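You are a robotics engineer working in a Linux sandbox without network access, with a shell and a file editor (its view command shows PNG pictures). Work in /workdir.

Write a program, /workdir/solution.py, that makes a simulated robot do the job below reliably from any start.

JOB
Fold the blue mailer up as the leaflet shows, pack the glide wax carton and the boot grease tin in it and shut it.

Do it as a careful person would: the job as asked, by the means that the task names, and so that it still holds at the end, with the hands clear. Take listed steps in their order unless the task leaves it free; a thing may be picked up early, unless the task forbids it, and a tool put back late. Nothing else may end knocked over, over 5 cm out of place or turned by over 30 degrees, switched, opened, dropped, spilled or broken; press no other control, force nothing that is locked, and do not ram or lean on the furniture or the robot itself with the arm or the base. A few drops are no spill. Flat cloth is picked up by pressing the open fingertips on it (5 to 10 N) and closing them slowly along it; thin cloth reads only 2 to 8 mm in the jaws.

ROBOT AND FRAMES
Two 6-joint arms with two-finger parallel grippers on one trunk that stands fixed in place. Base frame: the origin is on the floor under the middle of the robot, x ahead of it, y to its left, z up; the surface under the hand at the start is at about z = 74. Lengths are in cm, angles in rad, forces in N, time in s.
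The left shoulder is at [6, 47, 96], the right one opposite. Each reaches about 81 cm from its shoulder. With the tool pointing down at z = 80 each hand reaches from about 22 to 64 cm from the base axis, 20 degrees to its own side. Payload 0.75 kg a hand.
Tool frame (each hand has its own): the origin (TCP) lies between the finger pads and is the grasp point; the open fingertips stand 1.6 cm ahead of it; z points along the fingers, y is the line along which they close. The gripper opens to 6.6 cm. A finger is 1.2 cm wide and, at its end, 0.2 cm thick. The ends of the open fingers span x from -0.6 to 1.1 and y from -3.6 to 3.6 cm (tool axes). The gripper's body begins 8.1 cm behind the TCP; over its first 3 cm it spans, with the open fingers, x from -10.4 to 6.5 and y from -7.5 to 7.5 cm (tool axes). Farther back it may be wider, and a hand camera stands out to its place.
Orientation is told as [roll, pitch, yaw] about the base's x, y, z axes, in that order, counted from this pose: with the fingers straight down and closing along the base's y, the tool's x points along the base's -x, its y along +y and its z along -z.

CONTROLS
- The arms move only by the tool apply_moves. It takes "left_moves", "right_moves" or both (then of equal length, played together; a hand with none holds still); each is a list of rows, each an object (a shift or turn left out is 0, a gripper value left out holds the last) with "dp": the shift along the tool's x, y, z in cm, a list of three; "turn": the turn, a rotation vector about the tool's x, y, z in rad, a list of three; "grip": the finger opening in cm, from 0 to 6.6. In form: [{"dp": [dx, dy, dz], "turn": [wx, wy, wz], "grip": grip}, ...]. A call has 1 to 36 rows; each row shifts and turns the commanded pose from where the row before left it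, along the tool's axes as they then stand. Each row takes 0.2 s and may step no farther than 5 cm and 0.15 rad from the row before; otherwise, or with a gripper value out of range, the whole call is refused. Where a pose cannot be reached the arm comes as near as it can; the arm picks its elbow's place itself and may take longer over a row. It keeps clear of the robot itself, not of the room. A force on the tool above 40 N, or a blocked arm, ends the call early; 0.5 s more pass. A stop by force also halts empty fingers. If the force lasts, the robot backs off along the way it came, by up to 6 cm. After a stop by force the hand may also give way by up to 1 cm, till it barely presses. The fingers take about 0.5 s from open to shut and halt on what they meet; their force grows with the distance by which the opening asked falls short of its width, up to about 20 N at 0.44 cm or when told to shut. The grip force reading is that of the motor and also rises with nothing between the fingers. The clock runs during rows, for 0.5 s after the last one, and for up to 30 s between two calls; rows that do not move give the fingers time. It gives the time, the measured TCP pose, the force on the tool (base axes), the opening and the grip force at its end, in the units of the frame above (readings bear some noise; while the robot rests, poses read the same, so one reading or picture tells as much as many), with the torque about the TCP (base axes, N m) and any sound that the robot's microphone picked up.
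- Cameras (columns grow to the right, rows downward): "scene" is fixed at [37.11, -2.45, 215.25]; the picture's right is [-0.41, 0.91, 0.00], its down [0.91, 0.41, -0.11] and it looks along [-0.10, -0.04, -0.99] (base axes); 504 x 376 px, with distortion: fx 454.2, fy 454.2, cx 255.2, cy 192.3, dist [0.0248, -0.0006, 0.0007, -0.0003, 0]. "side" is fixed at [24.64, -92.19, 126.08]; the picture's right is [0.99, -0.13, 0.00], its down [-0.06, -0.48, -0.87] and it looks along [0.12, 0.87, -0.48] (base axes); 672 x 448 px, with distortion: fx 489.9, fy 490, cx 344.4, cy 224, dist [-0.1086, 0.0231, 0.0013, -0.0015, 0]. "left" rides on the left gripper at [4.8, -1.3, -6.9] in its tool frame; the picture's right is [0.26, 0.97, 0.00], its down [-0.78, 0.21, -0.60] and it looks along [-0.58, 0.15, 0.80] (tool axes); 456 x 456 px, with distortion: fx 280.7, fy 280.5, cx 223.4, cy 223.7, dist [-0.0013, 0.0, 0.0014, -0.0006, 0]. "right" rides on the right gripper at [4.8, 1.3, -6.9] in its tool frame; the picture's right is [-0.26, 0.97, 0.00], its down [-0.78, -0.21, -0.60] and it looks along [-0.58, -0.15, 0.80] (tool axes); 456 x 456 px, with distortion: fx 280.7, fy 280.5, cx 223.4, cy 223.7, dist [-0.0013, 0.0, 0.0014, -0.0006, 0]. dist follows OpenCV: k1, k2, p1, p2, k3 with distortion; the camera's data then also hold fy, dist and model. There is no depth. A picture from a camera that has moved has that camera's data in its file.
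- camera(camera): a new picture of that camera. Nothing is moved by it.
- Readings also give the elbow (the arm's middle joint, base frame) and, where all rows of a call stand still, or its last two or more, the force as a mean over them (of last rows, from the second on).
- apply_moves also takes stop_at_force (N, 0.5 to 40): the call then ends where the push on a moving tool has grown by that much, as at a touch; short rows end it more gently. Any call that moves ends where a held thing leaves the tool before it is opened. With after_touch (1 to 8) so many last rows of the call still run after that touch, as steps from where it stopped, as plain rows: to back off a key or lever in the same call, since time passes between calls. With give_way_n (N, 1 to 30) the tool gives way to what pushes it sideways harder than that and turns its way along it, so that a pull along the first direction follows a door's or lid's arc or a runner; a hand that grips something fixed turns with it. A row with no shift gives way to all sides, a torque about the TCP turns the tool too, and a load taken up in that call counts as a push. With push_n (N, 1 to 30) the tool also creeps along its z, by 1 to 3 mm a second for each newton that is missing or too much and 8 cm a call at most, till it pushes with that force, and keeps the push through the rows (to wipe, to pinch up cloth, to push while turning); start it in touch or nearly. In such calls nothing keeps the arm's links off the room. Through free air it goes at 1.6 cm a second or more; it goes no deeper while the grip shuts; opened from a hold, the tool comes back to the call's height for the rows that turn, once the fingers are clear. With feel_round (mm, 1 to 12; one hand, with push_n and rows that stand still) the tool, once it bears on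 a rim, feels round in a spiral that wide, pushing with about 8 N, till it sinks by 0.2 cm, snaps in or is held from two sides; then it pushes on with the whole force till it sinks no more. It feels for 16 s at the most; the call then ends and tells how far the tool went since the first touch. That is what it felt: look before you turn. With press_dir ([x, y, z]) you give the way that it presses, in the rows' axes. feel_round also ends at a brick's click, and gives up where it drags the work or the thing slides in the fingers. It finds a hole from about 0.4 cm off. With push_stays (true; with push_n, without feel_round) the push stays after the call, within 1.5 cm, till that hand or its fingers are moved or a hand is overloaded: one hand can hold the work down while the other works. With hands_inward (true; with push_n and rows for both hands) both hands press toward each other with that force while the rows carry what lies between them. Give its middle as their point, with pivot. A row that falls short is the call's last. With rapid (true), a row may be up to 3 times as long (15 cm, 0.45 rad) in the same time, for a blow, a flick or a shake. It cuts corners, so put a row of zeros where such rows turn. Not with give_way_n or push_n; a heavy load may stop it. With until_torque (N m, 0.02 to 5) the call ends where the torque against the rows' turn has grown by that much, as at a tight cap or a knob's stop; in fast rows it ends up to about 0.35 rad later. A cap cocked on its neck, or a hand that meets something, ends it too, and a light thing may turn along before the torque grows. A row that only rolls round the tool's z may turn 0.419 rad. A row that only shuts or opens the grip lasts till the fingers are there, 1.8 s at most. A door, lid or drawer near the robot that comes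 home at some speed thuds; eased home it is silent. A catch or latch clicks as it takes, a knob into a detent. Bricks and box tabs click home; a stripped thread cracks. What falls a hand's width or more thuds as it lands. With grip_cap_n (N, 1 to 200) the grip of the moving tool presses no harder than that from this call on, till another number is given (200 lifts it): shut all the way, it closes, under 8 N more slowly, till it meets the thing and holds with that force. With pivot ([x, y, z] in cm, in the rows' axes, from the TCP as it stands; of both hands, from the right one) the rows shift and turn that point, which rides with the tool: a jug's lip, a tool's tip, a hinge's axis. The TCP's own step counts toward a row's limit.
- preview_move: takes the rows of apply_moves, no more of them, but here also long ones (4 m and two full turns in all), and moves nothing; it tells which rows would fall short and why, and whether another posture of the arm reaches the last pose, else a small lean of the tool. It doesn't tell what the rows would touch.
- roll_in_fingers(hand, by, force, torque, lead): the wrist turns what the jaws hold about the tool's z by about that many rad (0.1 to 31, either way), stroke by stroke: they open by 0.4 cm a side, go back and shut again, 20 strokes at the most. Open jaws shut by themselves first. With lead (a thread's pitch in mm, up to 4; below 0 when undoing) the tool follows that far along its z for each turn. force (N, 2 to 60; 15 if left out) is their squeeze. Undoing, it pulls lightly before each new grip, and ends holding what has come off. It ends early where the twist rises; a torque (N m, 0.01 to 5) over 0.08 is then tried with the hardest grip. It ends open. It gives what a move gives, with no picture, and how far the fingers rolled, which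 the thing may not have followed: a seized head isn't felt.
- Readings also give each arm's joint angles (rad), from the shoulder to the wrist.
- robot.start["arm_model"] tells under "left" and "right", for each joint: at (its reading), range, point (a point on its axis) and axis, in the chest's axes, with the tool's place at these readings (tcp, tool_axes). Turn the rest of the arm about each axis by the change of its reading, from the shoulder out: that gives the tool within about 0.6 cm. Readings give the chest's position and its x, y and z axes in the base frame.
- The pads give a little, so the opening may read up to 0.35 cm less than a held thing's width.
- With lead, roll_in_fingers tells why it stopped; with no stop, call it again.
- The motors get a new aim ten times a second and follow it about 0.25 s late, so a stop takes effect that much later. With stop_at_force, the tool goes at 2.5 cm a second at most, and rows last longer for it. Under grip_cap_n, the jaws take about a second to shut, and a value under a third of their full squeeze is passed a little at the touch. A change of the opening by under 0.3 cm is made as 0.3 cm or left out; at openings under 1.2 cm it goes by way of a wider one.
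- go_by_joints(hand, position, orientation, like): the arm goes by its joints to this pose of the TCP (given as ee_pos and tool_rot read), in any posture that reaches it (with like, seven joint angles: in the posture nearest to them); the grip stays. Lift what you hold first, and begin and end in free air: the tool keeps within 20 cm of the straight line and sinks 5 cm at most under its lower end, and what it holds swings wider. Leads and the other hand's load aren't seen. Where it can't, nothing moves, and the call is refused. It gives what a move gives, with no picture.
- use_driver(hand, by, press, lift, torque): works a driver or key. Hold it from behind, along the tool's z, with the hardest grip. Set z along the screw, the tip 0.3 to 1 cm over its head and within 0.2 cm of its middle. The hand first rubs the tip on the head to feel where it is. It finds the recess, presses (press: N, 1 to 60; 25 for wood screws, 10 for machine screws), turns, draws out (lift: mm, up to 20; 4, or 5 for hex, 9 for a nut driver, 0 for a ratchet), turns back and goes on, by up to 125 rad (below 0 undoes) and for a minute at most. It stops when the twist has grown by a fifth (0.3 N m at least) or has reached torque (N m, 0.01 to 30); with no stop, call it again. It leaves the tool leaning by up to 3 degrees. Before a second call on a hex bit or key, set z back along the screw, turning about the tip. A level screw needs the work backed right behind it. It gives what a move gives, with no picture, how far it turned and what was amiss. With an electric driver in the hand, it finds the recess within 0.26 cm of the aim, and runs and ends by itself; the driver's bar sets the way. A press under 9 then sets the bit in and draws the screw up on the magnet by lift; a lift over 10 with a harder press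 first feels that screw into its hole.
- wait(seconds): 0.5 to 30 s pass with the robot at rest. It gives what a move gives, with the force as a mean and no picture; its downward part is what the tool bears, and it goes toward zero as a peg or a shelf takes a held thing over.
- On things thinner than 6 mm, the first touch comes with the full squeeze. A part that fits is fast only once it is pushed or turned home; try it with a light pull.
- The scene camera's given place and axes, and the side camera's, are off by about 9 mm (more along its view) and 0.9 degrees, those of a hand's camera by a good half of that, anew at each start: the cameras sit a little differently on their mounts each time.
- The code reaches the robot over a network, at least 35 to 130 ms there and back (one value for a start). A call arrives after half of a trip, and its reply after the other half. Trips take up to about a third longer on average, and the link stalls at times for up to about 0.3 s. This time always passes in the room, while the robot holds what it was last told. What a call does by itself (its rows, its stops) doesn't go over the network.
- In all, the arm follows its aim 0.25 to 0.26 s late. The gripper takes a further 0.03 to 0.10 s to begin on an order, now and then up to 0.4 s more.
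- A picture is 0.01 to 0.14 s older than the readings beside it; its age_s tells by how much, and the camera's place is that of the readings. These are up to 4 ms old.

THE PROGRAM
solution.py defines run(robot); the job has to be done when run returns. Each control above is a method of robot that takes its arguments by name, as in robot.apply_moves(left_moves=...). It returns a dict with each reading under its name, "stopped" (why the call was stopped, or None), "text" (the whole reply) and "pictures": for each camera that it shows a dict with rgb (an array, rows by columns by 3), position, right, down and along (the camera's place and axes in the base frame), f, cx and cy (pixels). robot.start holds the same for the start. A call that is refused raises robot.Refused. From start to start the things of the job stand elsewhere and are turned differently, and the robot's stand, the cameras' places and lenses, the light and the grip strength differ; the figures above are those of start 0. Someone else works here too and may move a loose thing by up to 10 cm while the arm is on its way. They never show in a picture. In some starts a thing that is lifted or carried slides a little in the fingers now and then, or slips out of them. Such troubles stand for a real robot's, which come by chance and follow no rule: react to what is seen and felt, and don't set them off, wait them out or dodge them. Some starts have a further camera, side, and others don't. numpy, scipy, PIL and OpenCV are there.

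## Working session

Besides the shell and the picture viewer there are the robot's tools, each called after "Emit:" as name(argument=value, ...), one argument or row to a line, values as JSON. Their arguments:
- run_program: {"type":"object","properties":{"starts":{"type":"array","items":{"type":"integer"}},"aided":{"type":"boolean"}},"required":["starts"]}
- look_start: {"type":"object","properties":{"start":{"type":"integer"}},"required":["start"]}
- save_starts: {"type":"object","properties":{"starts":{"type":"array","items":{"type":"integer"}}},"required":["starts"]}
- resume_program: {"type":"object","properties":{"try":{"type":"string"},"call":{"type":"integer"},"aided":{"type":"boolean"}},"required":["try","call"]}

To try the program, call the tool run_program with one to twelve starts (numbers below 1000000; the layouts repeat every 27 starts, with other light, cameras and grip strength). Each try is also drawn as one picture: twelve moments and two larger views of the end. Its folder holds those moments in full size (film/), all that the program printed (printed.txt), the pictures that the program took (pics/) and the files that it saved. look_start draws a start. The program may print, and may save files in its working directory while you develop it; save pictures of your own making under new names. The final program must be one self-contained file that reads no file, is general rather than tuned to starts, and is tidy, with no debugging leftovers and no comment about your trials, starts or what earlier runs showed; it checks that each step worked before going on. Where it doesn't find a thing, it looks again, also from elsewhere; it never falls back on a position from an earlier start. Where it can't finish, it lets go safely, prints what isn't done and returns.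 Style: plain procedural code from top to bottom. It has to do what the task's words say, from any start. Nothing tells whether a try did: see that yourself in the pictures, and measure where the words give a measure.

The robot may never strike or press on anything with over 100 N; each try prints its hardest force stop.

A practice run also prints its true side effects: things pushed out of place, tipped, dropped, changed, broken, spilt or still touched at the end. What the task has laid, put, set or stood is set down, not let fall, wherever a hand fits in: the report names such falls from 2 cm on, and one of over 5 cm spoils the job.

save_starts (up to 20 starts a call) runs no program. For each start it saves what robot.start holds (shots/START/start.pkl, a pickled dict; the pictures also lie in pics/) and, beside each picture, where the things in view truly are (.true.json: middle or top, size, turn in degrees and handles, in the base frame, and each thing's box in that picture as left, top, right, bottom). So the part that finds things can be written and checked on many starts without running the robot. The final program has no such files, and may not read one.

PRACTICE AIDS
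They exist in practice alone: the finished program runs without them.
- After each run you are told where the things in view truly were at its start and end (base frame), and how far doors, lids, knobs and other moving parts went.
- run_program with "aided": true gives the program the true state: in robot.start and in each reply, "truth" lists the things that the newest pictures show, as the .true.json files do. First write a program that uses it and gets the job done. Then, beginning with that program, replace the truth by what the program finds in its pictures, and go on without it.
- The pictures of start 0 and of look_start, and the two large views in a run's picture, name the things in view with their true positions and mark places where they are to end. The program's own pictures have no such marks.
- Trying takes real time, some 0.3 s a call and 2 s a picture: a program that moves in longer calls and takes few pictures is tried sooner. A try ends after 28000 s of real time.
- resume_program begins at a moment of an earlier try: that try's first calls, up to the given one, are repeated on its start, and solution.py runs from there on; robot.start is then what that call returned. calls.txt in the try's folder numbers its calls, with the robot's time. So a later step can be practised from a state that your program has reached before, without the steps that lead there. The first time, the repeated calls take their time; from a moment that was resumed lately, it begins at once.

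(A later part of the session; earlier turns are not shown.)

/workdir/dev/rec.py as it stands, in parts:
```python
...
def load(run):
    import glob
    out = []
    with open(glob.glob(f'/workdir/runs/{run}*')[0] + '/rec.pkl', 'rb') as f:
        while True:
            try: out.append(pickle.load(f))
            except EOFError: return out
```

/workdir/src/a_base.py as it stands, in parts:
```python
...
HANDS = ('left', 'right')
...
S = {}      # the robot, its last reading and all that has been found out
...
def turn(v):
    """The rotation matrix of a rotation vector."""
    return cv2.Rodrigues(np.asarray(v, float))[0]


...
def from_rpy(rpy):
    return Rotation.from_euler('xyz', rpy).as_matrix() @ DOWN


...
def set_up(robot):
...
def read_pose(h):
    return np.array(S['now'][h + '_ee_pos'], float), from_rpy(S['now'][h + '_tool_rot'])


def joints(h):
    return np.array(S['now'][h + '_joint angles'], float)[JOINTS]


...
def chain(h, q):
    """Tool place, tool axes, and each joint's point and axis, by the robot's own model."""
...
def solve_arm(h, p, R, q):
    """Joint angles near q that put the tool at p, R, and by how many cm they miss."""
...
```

```bash
cd /workdir; cat runs/010*/log.txt | cut -c1-200 | sed 's/ M\[36.8,0.3\],-1//'; cat runs/010*/printed.txt | tail -5
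```

```text
34 left mount [-0.16,-0.32,-0.74] [-0.08,-0.49,-0.76] q [-0.8,-0.4,0.4,3.5,-0.3,-0] base [0.01,-0.08,0.1]
34 right mount [0.01,0.26,-0.35] [0.02,0.37,-0.37] q [1.3,-0.2,0.4,-4.5,0.5,-1.8] base [-0.01,0.09,0.21]
34 place [36.59,-0.108,-0.021] rms 1.0 16
34 SAVED cal
36 up r [33.49,-26.8,80.7] e [0.49,0.2,0.7] F [7,6,-5] g 6.6  
37 near r [33.54,-26.9,75.73] e [0.54,0.1,0.53] F [-0,-1,4] g 6.6  
41 settled r [33.08,-27.05,75.15] e [0.08,-0.05,-0.05] F [0,1,4] g 6.6  
42 d r [32.97,-27.12,74.8] e [-0.03,-0.12,-0.1] F [-0,1,4] g 6.6  
43 d r [33.02,-27.13,74.54] e [0.03,-0.13,-0.16] F [2,1,4] g 6.6  
44 d r [32.99,-27.16,74.47] e [-0.01,-0.15,-0.03] F [-1,-1,4] g 6.6  
45 d r [33.01,-27.14,74.47] e [0.02,-0.14,0.17] F [-1,-1,8] g 6.58  
46 d r [33.04,-27.1,74.46] e [0.04,-0.1,0.36] F [-4,-3,13] g 6.55  
47 d r [33.06,-27.12,74.39] e [0.06,-0.11,0.49] F [-8,-8,22] g 6.53  
49 up r [33.47,-26.72,80.87] e [0.47,0.29,0.87] F [8,3,-6] g 6.6  
50 near r [33.46,-26.77,75.84] e [0.46,0.23,0.64] F [-1,-1,3] g 6.6  
54 settled r [32.87,-27.17,75.1] e [-0.13,-0.17,-0.1] F [-2,-0,2] g 6.6  
55 d r [32.8,-27.08,74.87] e [-0.19,-0.08,-0.03] F [-1,-1,4] g 6.6  
56 d r [32.8,-27.09,74.71] e [-0.2,-0.09,0.02] F [-2,-1,4] g 6.6  
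57 d r [32.72,-27.16,74.44] e [-0.28,-0.16,-0.06] F [-3,-1,4] g 6.6  
58 d r [33.05,-27.03,74.34] e [0.05,-0.02,0.04] F [-1,0,4] g 6.6  
59 d r [33.09,-27.08,74.22] e [0.09,-0.08,0.12] F [-4,-3,9] g 6.58  
60 d r [33.11,-27.07,74.24] e [0.11,-0.07,0.34] F [-9,-6,19] g 6.55  
61 d r [33.1,-27.06,74.23] e [0.11,-0.06,0.53] F [-16,-11,28] g 6.53  
63 up r [33.51,-26.69,80.67] e [0.51,0.31,0.67] F [1,1,3] g 6.6  
64 near r [33.93,-26.68,76.13] e [0.93,0.32,0.93] F [-4,-1,5] g 6.6  
68 settled r [33.98,-26.92,75.96] e [0.98,0.08,0.76] F [-6,-1,5] g 6.6  
69 d r [34.04,-26.9,75.7] e [1.04,0.1,0.8] F [-5,-1,5] g 6.6  
71 up r [33.8,-26.54,80.92] e [0.8,0.46,0.93] F [1,0,-7] g 0.0  
72 near r [33.63,-26.43,76.08] e [0.63,0.57,0.88] F [-4,-2,5] g 0.0  
76 settled r [33.31,-26.66,75.43] e [0.31,0.34,0.23] F [-5,-1,3] g 0.0  
77 d r [33.28,-26.61,75.14] e [0.28,0.39,0.25] F [-4,-2,5] g 0.0  
78 d r [33.34,-26.61,74.89] e [0.34,0.39,0.19] F [-5,-3,6] g 0.0  
79 d r [33.49,-26.55,74.73] e [0.49,0.45,0.23] F [-4,-1,6] g 0.0  
80 d r [33.4,-26.56,74.55] e [0.4,0.44,0.25] F [-4,-1,6] g 0.0  
81 d r [33.45,-26.53,74.35] e [0.45,0.47,0.25] F [-4,-2,5] g 0.0  
82 d r [33.39,-26.56,74.17] e [0.39,0.44,0.28] F [-6,-2,8] g 0.0  
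83 d r [33.41,-26.55,74.18] e [0.41,0.45,0.49] F [-9,-5,16] g 0.0  
85 up r [33.59,-26.36,80.81] e [0.59,0.64,0.81] F [-3,-5,3] g 0.0  
86 near r [33.44,-26.48,75.76] e [0.44,0.52,0.56] F [-4,-3,5] g 0.0  
90 settled r [32.98,-27.01,75.15] e [-0.02,-0.01,-0.05] F [-2,0,2] g 0.0  
91 d r [32.98,-27.16,74.86] e [-0.02,-0.16,-0.04] F [-4,-4,4] g 0.0  
92 d r [33.03,-27.1,74.66] e [0.04,-0.1,-0.04] F [-4,-3,5] g 0.0  
93 d r [33.14,-26.96,74.59] e [0.15,0.04,0.09] F [-4,-3,6] g 0.0  
94 d r [33.35,-26.71,74.49] e [0.35,0.29,0.19] F [-3,-2,6] g 0.0  
95 d r [33.43,-26.61,74.36] e [0.43,0.39,0.26] F [-4,-5,4] g 0.0  
96 d r [33.39,-26.63,74.16] e [0.4,0.37,0.26] F [-4,-3,7] g 0.0  
97 d r [33.44,-26.63,74.13] e [0.44,0.37,0.43] F [-7,-5,14] g 0.0  
```

```bash
cd /workdir; ls; ls runs; cat src/a_base.py; cat mk.sh
```

```text
dev
mk.sh
pics
runs
shots
solution.py
src
start0
v
003_start0
004_start13
005_start13
006_start13
007_start13
008_start13
008_start26
009_start13
010_start13
import numpy as np
import cv2
from scipy.ndimage import map_coordinates
from scipy.spatial.transform import Rotation

# ---------------------------------------------------------------- geometry

HANDS = ('left', 'right')
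SIDE = {'left': 1, 'right': -1}
OTHER = {'left': 'right', 'right': 'left'}
JOINTS = [0, 1, 3, 4, 5, 6]
DOWN = np.diag([-1.0, 1.0, -1.0])
EX, EY, EZ = np.eye(3)
TABLE = 74.0
OPEN = 6.6

S = {}      # the robot, its last reading and all that has been found out
ARM = {}    # for each hand: its model, its calibration and its command


class Trouble(Exception):
    """A step of the job could not be done."""


def unit(v):
    v = np.asarray(v, float)
    return v / np.linalg.norm(v)


def turn(v):
    """The rotation matrix of a rotation vector."""
    return cv2.Rodrigues(np.asarray(v, float))[0]


def turn_of(R):
    return Rotation.from_matrix(R).as_rotvec()


def about(axis, degrees):
    return turn(np.asarray(axis, float) * np.radians(degrees))


def from_rpy(rpy):
    return Rotation.from_euler('xyz', rpy).as_matrix() @ DOWN


def aim(z, y):
    """Tool axes with the fingers along z, closing as nearly along y as may be."""
    z = unit(z)
    y = unit(np.asarray(y, float) - z * np.dot(y, z))
    return np.stack([np.cross(y, z), y, z], 1)


# ---------------------------------------------------------------- the arms

# Calibration: joint offsets, the foot's shift and turn, the camera's shift and
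# turn on its mount, and joint errors that vary over a turn. These are their spreads.
CAL_SPREAD = np.r_[[0.05] * 6, [0.3] * 3, [0.008] * 3, [0.5] * 3, [0.008] * 3, [0.008] * 12]


def set_up(robot):
    S.update(robot=robot, now=robot.start)
    for h in HANDS:
        m = robot.start['arm_model'][h]
        chest = np.array([0, 0, round(robot.start['chest position'][2])])
        u, _, vt = np.linalg.svd(np.array(m['tool_axes']).T)
        p, R = read_pose(h)
        pic = robot.start['pictures'][h]
        u2, _, vt2 = np.linalg.svd(R.T @ np.array([pic['right'], pic['down'], pic['along']]).T)
        ARM[h] = dict(at=np.array(m['at'])[JOINTS], point=np.array(m['point'])[JOINTS] + chest,
                      axis=np.array([unit(m['axis'][j]) for j in JOINTS]), range=np.array(m['range'])[JOINTS],
                      tcp=np.array(m['tcp']) + chest, axes=u @ vt,
                      cam_at=R.T @ (np.array(pic['position']) - p), cam_axes=u2 @ vt2,
                      cal=np.zeros(len(CAL_SPREAD)), grip=OPEN,
                      sag=np.array([0, 16, 9, 0, -1, 0]) / 1000, rub=np.array([2, 13, 9, 5, 3, 4]) / 1000)
        take_over(h)


def read_pose(h):
    return np.array(S['now'][h + '_ee_pos'], float), from_rpy(S['now'][h + '_tool_rot'])


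def joints(h):
    return np.array(S['now'][h + '_joint angles'], float)[JOINTS]


def take_over(h):
    """Begin anew from where the arm stands: its command is its measured pose."""
    ARM[h].update(sent=read_pose(h), goal=joints(h), way=np.zeros(6), lead=np.zeros(6), trim=np.zeros(6))


def chain(h, q):
    """Tool place, tool axes, and each joint's point and axis, by the robot's own model."""
    a = ARM[h]
    R, t, points, axes = np.eye(3), np.zeros(3), [], []
    for j in range(6):
        points.append(R @ a['point'][j] + t)
        axes.append(R @ a['axis'][j])
        R = R @ turn(a['axis'][j] * (q[j] - a['at'][j]))
        t = points[-1] - R @ a['point'][j]
    return R @ a['tcp'] + t, R @ a['axes'], np.array(points), np.array(axes)


def true_chain(h, q, cal=None):
    """The same with the calibration applied."""
    k = ARM[h]['cal'] if cal is None else cal
    p, R, points, axes = chain(h, q + k[:6] + k[18:24] * np.sin(q) + k[24:30] * np.cos(q))
    B, foot = turn(k[9:12]), ARM[h]['point'][0]
    return B @ (p - foot) + foot + k[6:9], B @ R, (points - foot) @ B.T + foot + k[6:9], axes @ B.T


def pose(h):
    """Where the tool truly is."""
    return true_chain(h, joints(h))[:2]


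def goal_pose(h):
    """Where the tool was last sent."""
    return true_chain(h, ARM[h]['goal'])[:2]


def solve_arm(h, p, R, q):
    """Joint angles near q that put the tool at p, R, and by how many cm they miss."""
    low, high = (ARM[h]['range'] + [0.06, -0.06]).T
    for _ in range(60):
        at, A, points, axes = true_chain(h, q)
        miss = np.r_[p - at, 20 * turn_of(R @ A.T)]
        if np.abs(miss).max() < 0.004:
            break
        J = np.vstack([np.cross(axes, at - points).T, 20 * axes.T])
        step = np.linalg.solve(J.T @ J + 0.3 * np.eye(6), J.T @ miss)
        q = np.clip(q + step * min(1, 0.3 / np.abs(step).max()), low, high)
    return q, np.abs(miss).max()


def joint_path(h, stops, step):
    """Joint angles and openings, row by row, along straight lines through (place, axes, opening) stops."""
    q, grip = ARM[h]['goal'], ARM[h]['grip']
    p0, R0 = goal_pose(h)
    path = []
    for p1, R1, grip1 in stops:
        w = turn_of(R1 @ R0.T)
        n = max(1, int(np.ceil(max(np.linalg.norm(p1 - p0) / step, np.linalg.norm(w) / min(0.1, 0.04 + 0.03 * step)))))
        grip = grip if grip1 is None else grip1
        for i in range(1, n + 1):
            q, miss = solve_arm(h, p0 + (p1 - p0) * i / n, turn(w * i / n) @ R0, q)
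            if miss > 1.0:
                raise Trouble('the %s hand cannot reach %s' % (h, np.round(p1, 1)))
            path.append((q, grip))
        p0, R0 = p1, R1
    return path


def rows_for(h, path):
    """Rows that lead the soft joints along a path, making up for their sag and friction."""
    a, rows = ARM[h], []
    for q, grip in path:
        a['way'] = np.clip(a['way'] + (q - a['goal']) / 0.002, -1, 1)
        a['goal'], a['grip'] = q, grip
        a['lead'] = a['way'] * a['rub'] - a['sag'] + a['trim']
        p1, R1 = chain(h, q + a['lead'])[:2]
        p0, R0 = a['sent']
        w = turn_of(R0.T @ R1)
        n = max(1, int(np.ceil(max(np.linalg.norm(p1 - p0) / 4.9, np.linalg.norm(w) / 0.148))))
        for i in range(n):
            R = R0 @ turn(w * i / n)
            rows.append({'dp': (R.T @ (p1 - p0) / n).tolist(), 'turn': (w / n).tolist(), 'grip': float(grip)})
        a['sent'] = p1, R1
    return rows


def play(paths, rest=0, **options):
    """Run joint paths of one or both hands. False if the call was stopped."""
    rows = {h: rows_for(h, path) for h, path in paths.items()}
    n = max(len(r) for r in rows.values()) + rest
    for r in rows.values():
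        r += [{'dp': [0, 0, 0]}] * (n - len(r))
    for i in range(0, n, 36):
        S['now'] = S['robot'].apply_moves(**{h + '_moves': r[i:i + 36] for h, r in rows.items()}, **options)
        if S['now']['stopped']:
            for h in HANDS:
                take_over(h)
            return False
    return True


def move(h, p, R=None, grip=None, step=2.5, **options):
    return play({h: joint_path(h, [(np.asarray(p, float), goal_pose(h)[1] if R is None else R, grip)], step)}, **options)


def settle(h, within=0.12, tries=4):
    """In free air: nudge the command until the tool stands at its goal."""
    a = ARM[h]
    for _ in range(tries):
        if np.linalg.norm(pose(h)[0] - goal_pose(h)[0]) < within:
            break
        short = a['goal'] - joints(h)
        for j in np.where(np.abs(short) * [55, 55, 35, 15, 20, 5] > within * 0.6)[0]:
            if short[j] * a['way'][j] > 0.5 * abs(short[j]):
                a['trim'][j] += short[j] * 0.8
            else:
                a['way'][j] = np.sign(short[j])
                a['trim'][j] = 0
        play({h: [(a['goal'], a['grip'])]})
    return np.linalg.norm(pose(h)[0] - goal_pose(h)[0])
cd /workdir; cat src/*.py dev/dev.py dev/exp.py > solution.py; python3 -c "import ast;ast.parse(open('/workdir/solution.py').read())"
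```

```bash
cd /workdir; cat src/b_cal.py; cat dev/dev.py; cat dev/exp.py; cat dev/rec.py; cat dev/mont.py
```

```text
# ---------------------------------------------------------------- cameras

def view_of(pic, place, axes):
    """A camera: its picture, lens, place and axes (right, down, along as columns)."""
    return dict(rgb=pic['rgb'].astype(np.float32), f=np.array([pic['f'], pic.get('fy', pic['f'])]),
                centre=np.array([pic['cx'], pic['cy']]), dist=np.array(pic.get('dist', np.zeros(5)), float),
                at=np.array(place, float), axes=np.array(axes, float))


def hand_camera(h, q, cal=None):
    k = ARM[h]['cal'] if cal is None else cal
    p, R = true_chain(h, q, k)[:2]
    return p + R @ (ARM[h]['cam_at'] + k[12:15]), R @ turn(k[15:18]) @ ARM[h]['cam_axes']


def look(name):
    pic = S['robot'].camera(camera=name)['pictures'][name]
    if name in HANDS:
        view = view_of(pic, *hand_camera(name, joints(name)))
    else:
        view = view_of(pic, pic['position'], np.array([pic['right'], pic['down'], pic['along']]).T)
        view = shifted(view, S.get(name, np.zeros(6)))
    view.update(name=name, q={h: joints(h) for h in HANDS}, grip={h: S['now'][h + '_opening'] for h in HANDS})
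    return view


def shifted(view, x):
    return dict(view, at=view['at'] + x[:3], axes=turn(x[3:6]) @ view['axes'])


def project(view, points):
    c = (np.asarray(points, float) - view['at']) @ view['axes']
    z = np.maximum(c[..., 2], 1e-3)
    x, y = np.clip(c[..., 0] / z, -1.6, 1.6), np.clip(c[..., 1] / z, -1.6, 1.6)
    k1, k2, p1, p2, _ = view['dist']
    r2 = x * x + y * y
    d = 1 + k1 * r2 + k2 * r2 * r2
    return np.stack([x * d + 2 * p1 * x * y + p2 * (r2 + 2 * x * x),
                     y * d + p1 * (r2 + 2 * y * y) + 2 * p2 * x * y], -1) * view['f'] + view['centre']


def sample(image, uv, outside=np.nan):
    return map_coordinates(image, [uv[..., 1], uv[..., 0]], order=1, cval=outside)


def normals(view, points, along, outward):
    """Pixels of edge points and the unit vectors that point out of the edge there."""
    uv = project(view, points)
    t = project(view, points + 0.02 * along) - uv
    n = np.stack([t[:, 1], -t[:, 0]], 1) / (np.linalg.norm(t, axis=1)[:, None] + 1e-9)
    return uv, n * np.sign(((project(view, points + 0.02 * outward) - uv) * n).sum(1))[:, None]


def robust_step(residual, x, spread, scale, weight=0.25):
    """One Gauss-Newton step with a prior of zero; gives the new x and the data's information matrix."""
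    r = residual(x)
    J = np.stack([(residual(x + e) - r) / 1e-4 for e in np.eye(len(x)) * 1e-4], 1)
    w = weight / (scale ** 2 + r ** 2)
    info = J.T @ (J * w[:, None])
    return x - np.linalg.solve(info + np.diag(spread ** -2.0), J.T @ (w * r) + x / spread ** 2), info


HALF = [(-11.95, 1.0), (-11.95, 9.0), (-11.65, 9.0), (-11.65, 11.9), (-10.3, 14.2), (-6.4, 14.2), (-5.7, 14.2), (-5.7, 15.63), (-5.4, 15.63), (-5.15, 22.45), (5.15, 22.45), (5.4, 15.63), (5.7, 15.63), (5.7, 14.2), (6.4, 14.2), (10.3, 14.2), (11.65, 11.9), (11.65, 9.0), (11.94, 9.0), (12.1, 8.2), (12.6, 9.8), (13.8, 11.2), (15.3, 12.4), (17.0, 13.55), (20.4, 13.55), (22.2, 8.2), (22.9, 8.2), (22.9, 7.7), (26.5, 7.7), (27.9, 7.1), (28.5, 5.7)]


def flat_outline():
    corners = np.array(HALF + [(u, -v) for u, v in HALF[::-1]])
    points, along = [], []
    for a, b in zip(corners[:-1], corners[1:]):
        length = np.linalg.norm(b - a)
        for s in np.arange(0.3, length - 0.25, 0.35) if length > 0.9 else []:
            points.append([*(a + (b - a) * s / length), 0.3])
            along.append([*((b - a) / length), 0])
    return np.array(points), np.array(along)


def fit_flat(view, place, widths=(40, 40, 30, 20, 12, 8, 5, 3, 3)):
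    """How the camera must be shifted and turned to see the flat blank at place; with its information."""
    points, along = flat_outline()
    Rz = turn([0, 0, place[2]])
    points, along = points @ Rz.T + [place[0], place[1], TABLE], along @ Rz.T
    blue = view['rgb'][..., 2] - view['rgb'][..., 0]
    share = blue / (view['rgb'].sum(-1) + 40)
    x = np.zeros(6)
    for width in widths:
        uv, n = normals(shifted(view, x), points, along, np.cross(EZ, along))
        steps = np.arange(-width - 4, width + 4.1, 0.5)
        line = uv[:, None] + n[:, None] * steps[None, :, None]
        B, G = sample(share, line), sample(blue, line)
        fall = np.where((B[:, :-16] > 0.12) & (np.minimum(B[:, 16:], B[:, 12:-4]) < -0.02), G[:, 7:-9] - G[:, 9:-7], -1)
        fall = np.nan_to_num(fall, nan=-1)
        k, good = fall.argmax(1), fall.max(1) > 5
        if good.sum() < 30:
            return x, np.zeros((6, 6)), 9.0, 0
        near = np.take_along_axis(G, k[:, None] + np.arange(1, 15), 1)[good]
        found = steps[k[good] + 1] + 0.5 * (np.clip(near / near[:, :1], 0, 1).sum(1) - 0.5)
        target = uv[good] + n[good] * found[:, None]

        def residual(x):
            return ((project(shifted(view, x), points[good]) - target) * n[good]).sum(1)
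        for _ in range(3):
            x, info = robust_step(residual, x, np.r_[[1.0] * 3, [0.08] * 3], max(0.5, width / 6))
    return x, info, np.median(np.abs(residual(x))), int((np.abs(residual(x)) < 1).sum())


def finger_edges():
    """Points, directions and outward directions of the open fingers' edges, in tool axes."""
    out = []
    for s in (1, -1):
        for d in np.linspace(0.2, 3.2, 12):
            out.append([[-0.19 - 0.196 * d, s * 3.3, 1.64 - d], [-0.196, 0, -1], [-1, 0, 0]])
            out.append([[0.85 + 0.222 * d, s * (3.26 + 0.37 * d), 1.64 - d], [0.222, s * 0.37, -1], [1, s * 0.3, 0]])
        for x in np.linspace(-0.03, 0.69, 8):
            out.append([[x, s * 3.3, 1.64], [1, 0, 0], [0, 0, 1]])
    return np.array(out, float).transpose(1, 0, 2)


def fit_mount(h, views):
    """The hand camera's shift and turn on its mount, from where it sees its own open fingers."""
    light = np.percentile([v['rgb'].sum(-1) for v in views], 70, axis=0).astype(np.float32)
    view = dict(views[0], at=ARM[h]['cam_at'], axes=ARM[h]['cam_axes'])
    points, along, outward = finger_edges()
    grid = np.array(np.meshgrid(*[np.arange(-1.5, 1.51, 0.1)] * 3)).reshape(3, -1).T
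    soft = cv2.GaussianBlur(np.log(light + 30), (0, 0), 2)
    inner = sample(soft, project(view, (points - 0.2 * outward)[::2] - grid[:, None]), 5)
    outer = sample(soft, project(view, (points + 0.2 * outward)[::2] - grid[:, None]), 5)
    x = np.r_[grid[(outer - inner).mean(1).argmax()], 0, 0, 0]
    for width in (8, 5, 3, 2):
        uv, n = normals(shifted(view, x), points, along, outward)
        steps = np.arange(-width - 1, width + 1.1, 0.25)
        G = sample(light, uv[:, None] + n[:, None] * steps[None, :, None], 0)
        target = uv + n * steps[cv2.GaussianBlur(G[:, 8:] - G[:, :-8], (9, 1), 1.5).argmax(1) + 4][:, None]
        for _ in range(3):
            x, info = robust_step(lambda x: ((project(shifted(view, x), points) - target) * n).sum(1),
                                  x, CAL_SPREAD[12:18], max(0.4, width / 5))
    return x, info


def whitener(info, floor):
    """A matrix that scales a 6-vector's error to unit size, given its information and a least spread."""
    cov = np.linalg.inv(info + np.diag([0.1] * 3 + [10.0] * 3)) + np.diag(np.square(floor))
    return np.linalg.cholesky(np.linalg.inv(cov)).T


def calibrate(sights, mounts, place):
    """Fit both arms and the blank's place to the camera poses seen against the blank."""
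    n = len(CAL_SPREAD)
    spread = np.r_[CAL_SPREAD, CAL_SPREAD, 2, 2, 0.1]

    def residual(x):
        out = []
        for h, q, at, axes, scale in sights:
            p, R = hand_camera(h, q, x[HANDS.index(h) * n:][:n])
            Rz = turn([0, 0, place[2] + x[-1]])
            origin = np.array([place[0] + x[-3], place[1] + x[-2], TABLE])
            out.append(scale @ np.r_[Rz.T @ (p - origin) - at, turn_of(Rz.T @ R @ axes.T)])
        for h, (mount, scale) in mounts.items():
            out.append(scale @ (x[HANDS.index(h) * n:][12:18] - mount))
        return np.concatenate(out)
    x = np.r_[ARM['left']['cal'], ARM['right']['cal'], 0, 0, 0]
    for scale in (30, 10, 4, 3):
        x, _ = robust_step(residual, x, spread, scale, scale ** 2)
    ARM['left']['cal'], ARM['right']['cal'] = x[:n], x[n:2 * n]
    return np.array(place) + x[-3:], np.sqrt(np.mean(residual(x) ** 2))


def sight_of(h, view, place, **options):
    """The hand camera's pose in the blank's frame, or None if the blank was not seen well."""
    x, info, error, count = fit_flat(view, place, **options)
    if error > 0.6 or count < 70:
        return None
    seen, Rz = shifted(view, x), turn([0, 0, place[2]])
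    B = np.kron(np.eye(2), Rz)
    return (h, view['q'][h], Rz.T @ (seen['at'] - [place[0], place[1], TABLE]), Rz.T @ seen['axes'],
            whitener(B.T @ info @ B, [0.05] * 3 + [0.002] * 3))
# ------------------------------------------------ development only
import sys, pickle, os
sys.path.insert(0, '/workdir/dev')
from rec import Rec
def log(*a):
    with open('log.txt', 'a') as f: print(S['robot'].n, ' '.join(map(str, a)).replace(', ', ',').replace('.0,', ',').replace('.0]', ']'), file=f)
def rr(a, n=2): return np.round(a, n).tolist()
SHORT = {'front wall': 'F', 'back wall': 'B', 'lid': 'L', 'tuck flap': 'T', 'blue mailer': 'M'}
TR = {}
def truth():
    r = getattr(S['robot'], 'last', None) if 'last' in S['robot'].__dict__ else S['robot'].start
    for t in r.get('truth') or []:
        n = t['name'].replace('blue mailer ', '')
        TR[SHORT.get(n) or ''.join(w[0] for w in n.split())] = dict(t, n=S['robot'].n)
    return TR
def angles():
    T = truth(); m = T['M']
    return 'M%s,%d%s ' % (m['centre'][:2], m['yaw'] + 90, ',t%d' % m['tilt'] if m['tilt'] else '') + ' '.join('%s=%d%s' % (n, round(t['now']), '' if t['n'] == S['robot'].n else '?') for n, t in sorted(T.items()) if abs(t.get('now', 0)) > 0.9)
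def true_place():
    T = truth(); m = T['M']; a = np.radians(m['yaw'] + 90)
    if 'low' in T and 'row' in T and T['low']['n'] == T['row']['n'] == m['n']:
        d = np.array(T['low']['pivot']) - T['row']['pivot']; a = 0.6 * (np.arctan2(d[1], d[0]) - np.pi / 2) + 0.4 * a
    return np.array([m['centre'][0], m['centre'][1], a])
def save(tag):
    pickle.dump(({k: v for k, v in S.items() if k not in ('robot', 'now')}, ARM), open('state_%s.pkl' % tag, 'wb')); log('SAVED', tag)
def restore(robot, run, tag):
    import glob
    s, a = pickle.load(open(glob.glob('/workdir/runs/%s*' % run)[0] + '/state_%s.pkl' % tag, 'rb'))
    S.update(s); ARM.update(a); S.update(robot=robot, now=robot.start)
def status(tag, h, pt=(0, 0, 0)):
    p, R = pose(h); g, G = goal_pose(h); pt = np.array(pt, float)
    extra = S['now']['text'].split('chest axes')[1].split('\n', 1)[1:] if 'chest axes' in S['now']['text'] else ''
    log(tag, h[0], rr(p + R @ pt), 'e', rr(p + R @ pt - g - G @ pt), 'F', rr(S['now'][h + '_ft_force'], 0), 'g', S['now'][h + '_opening'], angles(), extra or '')
def wait(s):
    S['now'] = S['robot'].wait(seconds=s); log('wait', s, angles())
def survey(place):
    sights, views = [], {h: [] for h in HANDS}
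    c = np.array([place[0], place[1], TABLE])
    for h in HANDS:
        s = SIDE[h]
        move(OTHER[h], [33, -s * 33, 96], DOWN)
        for dx, dy, z, roll, pitch, yaw in [(0, 16, 22, 10, 0, 10), (-4, 18, 14, 45, 0, 0), (-3, 8, 12, 25, 10, 30), (4, 12, 13, 35, 15, 70),
                                            (0, 20, 12, 20, 0, 95), (-4, 6, 16, 20, -10, 60), (3, 14, 15, 50, 20, 30), (-2, 18, 14, 0, 10, 45)]:
            R = about(EX, -s * roll) @ about(EY, pitch) @ about(EZ, -s * yaw) @ DOWN
            move(h, c + [dx, s * dy, z], R)
            v = look(h); views[h].append(v)
            t = sight_of(h, v, place)
            if t: sights.append(t)
            else: log('no sight', h, dx, dy)
    mounts = {}
    for h in HANDS:
        x, info = fit_mount(h, views[h]); mounts[h] = x, whitener(info, [0.06] * 3 + [0.002] * 3)
    place, rms = calibrate(sights, mounts, place)
    for h in HANDS: log(h, 'mount', rr(mounts[h][0][:3]), rr(ARM[h]['cal'][12:15]), 'q', rr(np.degrees(ARM[h]['cal'][:6]), 1), 'base', rr(ARM[h]['cal'][6:9]))
    log('place', rr(place, 3), 'rms', rr(rms), len(sights))
    return place
def run(robot):
    robot = Rec(robot); set_up(robot)
    S['place'] = survey(true_place()); save('cal')
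    move('left', [33, 33, 96], DOWN)
    h = 'right'
    for roll, pitch, grip, pt in ((0, 0, 6.6, (0.3, -3.3, 1.6)), (30, 0, 6.6, (0.3, -3.3, 1.6)), (55, 0, 6.6, (0.3, -3.3, 1.6)), (30, 0, 0, (0.3, 0, 1.6)), (0, -30, 0, (0.85, 0, 1.6))):
        R = about(EX, roll) @ about(EY, pitch) @ DOWN; pt = np.array(pt)
        at = lambda z: np.array([33, -27, z]) - R @ pt
        move(h, at(80), R, grip); status('up', h, pt)
        move(h, at(75.2), step=1); status('near', h, pt); settle(h); status('settled', h, pt)
        for z in np.arange(74.9, 73.5, -0.2):
            move(h, at(z)); status('d', h, pt)
            if pose(h)[0][2] - goal_pose(h)[0][2] > 0.4: break
        move(h, at(80)); ARM[h]['trim'][:] = 0
"""Development wrapper: records every call and reply."""
import pickle, time, os
class Rec:
    def __init__(self, robot):
        self.r = robot; self.start = robot.start; self.Refused = robot.Refused; self.n = 0
        self.f = open('rec.pkl', 'wb'); self.dump('start', {}, robot.start)
    def dump(self, name, kw, r):
        d = dict(r); d['pictures'] = {k: dict(v) for k, v in (r.get('pictures') or {}).items()}
        pickle.dump((self.n, name, kw, d, time.time()), self.f); self.f.flush()
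    def __getattr__(self, name):
        def call(**kw):
            r = getattr(self.r, name)(**kw); self.n += 1; self.dump(name, kw, r); self.last = r
            return r
        return call
def load(run):
    import glob
    out = []
    with open(glob.glob(f'/workdir/runs/{run}*')[0] + '/rec.pkl', 'rb') as f:
        while True:
            try: out.append(pickle.load(f))
            except EOFError: return out
import sys,glob,cv2,numpy as np,os
# usage: mont.py run pattern cols size [first last]
d=glob.glob(f'/workdir/runs/{sys.argv[1]}*')[0]
fs=sorted(f for p in sys.argv[2].split(',') for f in glob.glob(f'{d}/pics/*{p}*.png'))
if len(sys.argv)>5: fs=[f for f in fs if int(sys.argv[5])<=int(os.path.basename(f).split('_')[0])<=int(sys.argv[6])]
cols=int(sys.argv[3]);sz=int(sys.argv[4])
ims=[]
for f in fs:
    i=cv2.imread(f)
    if i.shape[0]==i.shape[1]: i=i[::-1,::-1]
    else:
        h,w=i.shape[:2]; i=i[:,(w-h)//2:(w+h)//2]
    i=cv2.resize(i,(sz,sz),interpolation=cv2.INTER_AREA if sz<i.shape[0] else cv2.INTER_CUBIC).copy()
    cv2.putText(i,os.path.basename(f)[:-4],(3,14),0,0.5,(0,255,255),1); ims.append(i)
while len(ims)%cols: ims.append(ims[0]*0)
cv2.imwrite('/workdir/v/a.png',np.vstack([np.hstack(ims[i:i+cols]) for i in range(0,len(ims),cols)]))
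```

View /workdir/start0/pics/000_side.png

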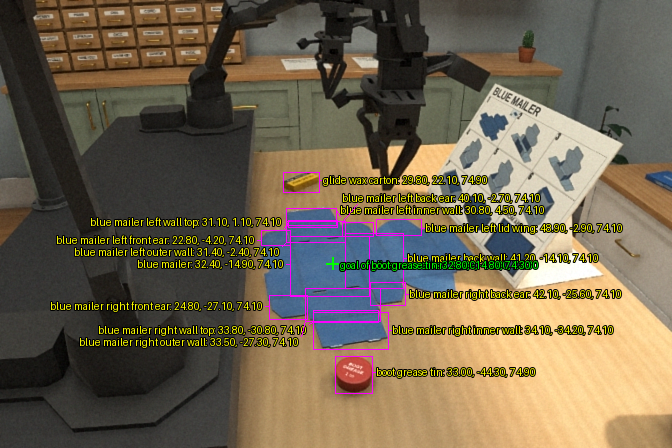

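```bash
cd /workdir; ls v shots/13 shots/13/pics runs/010_start13 runs/010_start13/film; python3 -c "
import json
t=json.load(open('shots/13/pics/000_scene.true.json'))
for x in (t if isinstance(t,list) else t['things']): print(json.dumps(x))
"
```

```text
runs/010_start13:
calls.txt
film
film.png
log.txt
pics
printed.txt
rec.pkl
solution.py
state_cal.pkl

runs/010_start13/film:
00_0s.png
01_12s.png
02_19s.png
03_33s.png
04_46s.png
05_52s.png
06_63s.png
07_68s.png
08_80s.png
09_92s.png
10_98s.png
11_104s.png

shots/13:
pics
start.pkl

shots/13/pics:
000_left.json
000_left.png
000_left.true.json
000_right.json
000_right.png
000_right.true.json
000_scene.json
000_scene.png
000_scene.true.json
000_side.json
000_side.png
000_side.true.json

v:
a.png
b.png
blank_avg.png
c.png
{"name": "blue mailer", "centre": [36.8, 0.3, 74.1], "size": [18.6, 11.3, 0.3], "yaw": -91.0, "tilt": 0, "foot_top_z": [74.0, 74.3], "box": [215, 182, 281, 267]}
{"name": "glide wax carton", "centre": [48.6, 25.7, 74.9], "size": [8.5, 4.2, 1.8], "yaw": -35.0, "tilt": 0, "foot_top_z": [74.0, 75.8], "box": [228, 112, 261, 131]}
{"name": "blue mailer inside", "top": [37.2, 0.2, 74.3], "size": [14.2, 8.6], "yaw": -91.0}
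{"name": "boot grease tin", "centre": [44.0, -35.3, 74.9], "size": [5.2, 5.2, 1.9], "yaw": -97.0, "tilt": 0, "foot_top_z": [74.0, 75.9], "box": [345, 328, 370, 353]}
{"name": "blue mailer right wall top", "centre": [36.5, -15.7, 74.1], "moves": "turns", "axis": [-1.0, 0.02, 0.0], "pivot": [36.5, -15.4, 74.1], "now": 0.0, "shut_open": [90.0, 0.0], "box": [263, 287, 272, 292]}
{"name": "blue mailer right outer wall", "centre": [36.6, -12.2, 74.1], "moves": "turns", "axis": [-1.0, 0.02, 0.0], "pivot": [36.6, -9.1, 74.1], "now": -0.0, "shut_open": [90.0, 0.0], "box": [250, 261, 268, 291]}
{"name": "blue mailer right inner wall", "centre": [36.5, -19.2, 74.1], "handles": [[36.4, -21.5, 74.1]], "moves": "turns", "axis": [-1.0, 0.02, 0.0], "pivot": [36.5, -16.1, 74.1], "now": 0.0, "shut_open": [90.0, 0.0], "box": [265, 278, 316, 301]}
{"name": "blue mailer right back ear", "centre": [45.3, -11.4, 74.1], "handles": [[44.8, -13.3, 74.1]], "moves": "turns", "axis": [-1.0, 0.02, 0.0], "pivot": [45.5, -8.9, 74.1], "now": 0.0, "shut_open": [90.0, 0.0]}
{"name": "blue mailer right front ear", "centre": [27.9, -11.1, 74.1], "handles": [[28.3, -13.0, 74.1]], "moves": "turns", "axis": [-1.0, 0.02, 0.0], "pivot": [27.8, -8.6, 74.1], "now": -0.0, "shut_open": [90.0, 0.0], "box": [227, 266, 258, 294]}
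{"name": "blue mailer left outer wall", "centre": [37.0, 12.7, 74.1], "moves": "turns", "axis": [1.0, -0.02, 0.0], "pivot": [37.0, 9.6, 74.1], "now": -0.0, "shut_open": [90.0, 0.0], "box": [205, 161, 255, 201]}
{"name": "blue mailer left front ear", "centre": [28.3, 11.9, 74.1], "handles": [[28.8, 13.8, 74.1]], "moves": "turns", "axis": [1.0, -0.02, 0.0], "pivot": [28.1, 9.4, 74.1], "now": -0.0, "shut_open": [90.0, 0.0], "box": [191, 187, 214, 214]}
{"name": "blue mailer right lid wing", "centre": [54.1, -10.6, 74.1], "handles": [[55.2, -12.9, 74.1]], "moves": "turns", "axis": [-1.0, 0.02, 0.0], "pivot": [53.9, -8.3, 74.1], "now": 0.0, "shut_open": [90.0, 0.0], "box": [325, 222, 351, 239]}
{"name": "blue mailer left wall top", "centre": [37.1, 16.2, 74.1], "moves": "turns", "axis": [1.0, -0.02, 0.0], "pivot": [37.1, 15.9, 74.1], "now": 0.0, "shut_open": [90.0, 0.0], "box": [205, 161, 242, 180]}
{"name": "blue mailer back wall", "centre": [45.6, 0.1, 74.1], "moves": "turns", "axis": [-0.02, -1.0, 0.0], "pivot": [42.5, 0.1, 74.1], "now": -0.0, "shut_open": [90.0, 0.0], "box": [256, 172, 294, 215]}
{"name": "blue mailer left inner wall", "centre": [37.2, 19.7, 74.1], "handles": [[37.2, 22.0, 74.1]], "moves": "turns", "axis": [1.0, -0.02, 0.0], "pivot": [37.1, 16.6, 74.1], "now": 0.0, "shut_open": [90.0, 0.0], "box": [196, 143, 241, 178]}
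{"name": "blue mailer front wall", "centre": [28.0, 0.4, 74.1], "moves": "turns", "axis": [0.02, 1.0, 0.0], "pivot": [31.2, 0.4, 74.1], "now": 0.0, "shut_open": [90.0, 0.0], "box": [194, 203, 249, 278]}
```

```bash
cd /workdir; cat > dev/sagfit.py <<'E'
import sys; sys.path.insert(0,'/workdir/dev')
exec(open('/workdir/src/a_base.py').read())
from rec import load
class R0: pass
def data(run):
    rec=load(run); r=R0(); r.start=rec[0][3]; set_up(r)
    cmd={h:read_pose(h) for h in HANDS}; q={h:joints(h) for h in HANDS}; out=[]
    hist={h:[q[h]] for h in HANDS}
    for n,name,kw,rep,t in rec[1:]:
        S['now']=rep
        if name=='go_by_joints':
            h=kw['hand']; cmd[h]=np.array(kw['position']),from_rpy(kw['orientation']); q[h]=solve_arm(h,*cmd[h],joints(h))[0]; hist[h].append(q[h])
        if name!='apply_moves': continue
        for h in HANDS:
            rows=kw.get(h+'_moves')
            if not rows: continue
            p,R=cmd[h]
            for row in rows:
                p=p+R@np.array(row.get('dp',[0,0,0])); R=R@turn(row.get('turn',[0,0,0])); q[h]=solve_arm(h,p,R,q[h])[0]; hist[h].append(q[h])
            cmd[h]=p,R
            if not rep['stopped']: out.append((n,h,q[h].copy(),joints(h),np.array(hist[h]),rep[h+'_ft_force'],chain(h,joints(h))))
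        if rep['stopped']:
            for h in HANDS: cmd[h]=read_pose(h); q[h]=joints(h); hist[h]=[q[h]]
    return out
if __name__=='__main__':
    np.set_printoptions(linewidth=200,suppress=True)
    for n,h,qc,qm,hist,F,ch in data(sys.argv[1]):
        if n>int(sys.argv[2]): break
        d=hist[-1]-hist[-2]
        print(n,h[0],np.round(qc,1),'e',np.round(1000*(qm-qc)).astype(int),'d',np.round(1000*d).astype(int))
E
python3 dev/sagfit.py 010 62
```

```text
1 r [ 0.5 -0.1  2.  -0.   1.2  0.5] e [ -5  16 -14   7   7  -5] d [-54 -55  70   1 -17 -53]
2 l [0.7 0.2 1.6 0.1 1.2 0.5] e [ 2 12  1 -2  3 11] d [ -53  -17   77   46  -84 -118]
4 l [ 0.5  0.2  2.3  1.2  0.7 -0.5] e [  1 -10 -13 -16   5  11] d [ -33   25   73  219    9 -223]
6 l [ 0.8  0.5  1.7  0.6  0.9 -0.1] e [ -3 -11  12   7   0  -2] d [ 35  50 -92 -83  49  34]
8 l [ 0.5  0.5  1.5  0.8  1.1 -1.2] e [  0 -14  15  -2  -2   6] d [ -27   21  -32   12   40 -113]
10 l [ 0.6  0.2  2.   0.4  0.7 -1.4] e [ -4  17 -11  12   6  -5] d [  9 -49  74 -56 -66 -26]
12 l [ 1.   0.3  1.7  0.1  0.7 -0.1] e [-2 -5  7  3 -4 -4] d [ 52  23 -57 -71  18 193]
14 l [ 0.4  0.5  1.7  1.   1.2 -0.8] e [ 2 -6  3 -2 -2  5] d [-49  45 -27  51  80 -14]
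16 l [ 0.7  0.4  1.7  0.1  1.2 -0.1] e [-5 19  5 11 -8 -7] d [ 41  -1  -2 -91  27  71]
18 l [ 0.5 -0.1  2.  -0.   1.2  0.5] e [-10   8  -5  12  -4 -18] d [-34 -49  23 -16  13  59]
19 r [0.7 0.2 1.6 0.1 1.2 0.5] e [ -7 -12   8  -4   6  -5] d [ 24  49 -67  16   6  -7]
21 r [ 0.5  0.2  2.2  1.2  0.7 -0.5] e [  4 -11 -16 -25   8  21] d [ -32   24   74  223    6 -226]
23 r [ 0.8  0.5  1.7  0.6  0.9 -0.1] e [ -5 -10   6   3   0  -3] d [ 34  50 -94 -83  51  33]
25 r [ 0.5  0.6  1.5  0.8  1.1 -1.1] e [ 2 -6  5 -6 -3  7] d [ -27   20  -32   13   39 -113]
27 r [ 0.6  0.2  2.   0.4  0.7 -1.4] e [-8  9 -4  5  6 -5] d [  9 -49  74 -57 -65 -25]
29 r [ 1.   0.3  1.7  0.1  0.7 -0.1] e [ -5 -12  16   1  -1  -7] d [ 51  24 -58 -70  20 191]
31 r [ 0.4  0.5  1.6  1.   1.2 -0.8] e [-3 -8  5 -5  1  0] d [-49  44 -26  53  79 -15]
33 r [ 0.7  0.4  1.6  0.1  1.2 -0.1] e [-2 13  7  5 -3 -4] d [ 41   0  -3 -91  28  70]
35 l [ 0.5 -0.1  2.  -0.1  1.2  0.5] e [-11 -12  12  14  -2 -14] d [ 20  35 -22 -60   1   1]
36 r [0.7 0.3 2.  0.1 0.8 0.7] e [-2 14 -9  3  8 -7] d [ -4  -2  37 -13 -49 102]
37 r [0.7 0.4 2.1 0.1 0.6 0.7] e [ -6 -11  -4   5   2 -10] d [  0  26   1   0 -27   0]
38 r [0.7 0.4 2.1 0.1 0.6 0.7] e [-6 -9 -7  1  2 -1] d [ 4 11  3  0  0  0]
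39 r [0.7 0.4 2.1 0.1 0.6 0.7] e [ -6  -9 -10   1   4  -1] d [3 0 3 0 0 0]
40 r [0.7 0.4 2.1 0.1 0.6 0.7] e [ -2  -9 -12   1   6  -1] d [0 0 2 0 0 0]
41 r [0.7 0.4 2.1 0.1 0.6 0.7] e [  1  -6 -12   1   5  -8] d [-7  0  2  0 -3  0]
42 r [0.7 0.5 2.1 0.1 0.6 0.7] e [  0  -7  -8   5   1 -10] d [ 0  8  0  0 -8  0]
43 r [0.7 0.5 2.1 0.1 0.6 0.7] e [ -2  -6  -7   7  -2 -12] d [ 0  6  0  0 -5  0]
44 r [0.7 0.5 2.1 0.1 0.6 0.7] e [ -2  -9  -7   6   3 -11] d [ 0  6  0  0 -5  0]
45 r [0.7 0.5 2.1 0.1 0.6 0.7] e [ -2 -15  -7   6   7 -13] d [ 0  6 -1  0 -5  0]
46 r [0.7 0.5 2.1 0.1 0.6 0.7] e [ -2 -20  -6   7  11 -14] d [ 0  6 -1  0 -5  0]
47 r [0.7 0.5 2.1 0.1 0.6 0.7] e [ -2 -24  -5   6  14 -16] d [ 0  6 -1  0 -5  0]
48 r [0.7 0.3 2.  0.1 0.8 0.7] e [ 0 10 10  0 -3  4] d [  0 -51 -10   0  61   0]
49 r [ 0.4  0.2  2.3  1.   0.6 -0.3] e [  4   9 -11 -18   5  17] d [ -52    0   31  170   28 -200]
50 r [ 0.4  0.4  2.3  1.2  0.5 -0.6] e [ -1 -12  -6 -10  11  11] d [  0  32  -1  47 -14 -55]
51 r [ 0.4  0.4  2.3  1.2  0.5 -0.6] e [ -3 -11 -12  -4   9   9] d [ 4 11  6  4 -7  0]
52 r [ 0.4  0.4  2.3  1.2  0.5 -0.6] e [  1 -10 -11  -2   6   6] d [1 2 6 0 0 0]
53 r [ 0.4  0.4  2.3  1.2  0.5 -0.6] e [  6 -10  -9   3   6   2] d [ -5   0   0 -14   0   0]
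54 r [ 0.4  0.4  2.3  1.2  0.5 -0.6] e [  6 -10  -9  -9   6  18] d [-3  0  0  0  0  0]
55 r [ 0.4  0.4  2.3  1.2  0.5 -0.6] e [  6 -11  -7 -15  11  21] d [  0  10  -2  25  -4 -17]
56 r [ 0.4  0.4  2.3  1.2  0.5 -0.6] e [  5 -13  -5 -17  11  22] d [  0   7  -2  10  -3 -11]
57 r [ 0.4  0.4  2.3  1.2  0.5 -0.6] e [  3 -11  -3 -20  14  23] d [  0   7  -2  10  -3 -12]
58 r [ 0.4  0.4  2.3  1.3  0.5 -0.6] e [  3 -13  -1   7   7  -4] d [  0   7  -2  10  -3 -12]
59 r [ 0.4  0.4  2.3  1.3  0.5 -0.6] e [  1 -16   2   3   7   2] d [  0   7  -3  10  -2 -12]
60 r [ 0.4  0.4  2.3  1.3  0.5 -0.6] e [ -1 -22   5  -2  11  14] d [  0   7  -3  10  -2 -12]
61 r [ 0.4  0.4  2.3  1.3  0.5 -0.7] e [ -2 -28   8  -8  15  27] d [  0   7  -3  10  -2 -12]
62 r [ 0.4  0.2  2.3  1.   0.6 -0.3] e [ 6 10  8  8 -9  3] d [  0 -65 -13 -88  43 106]
```

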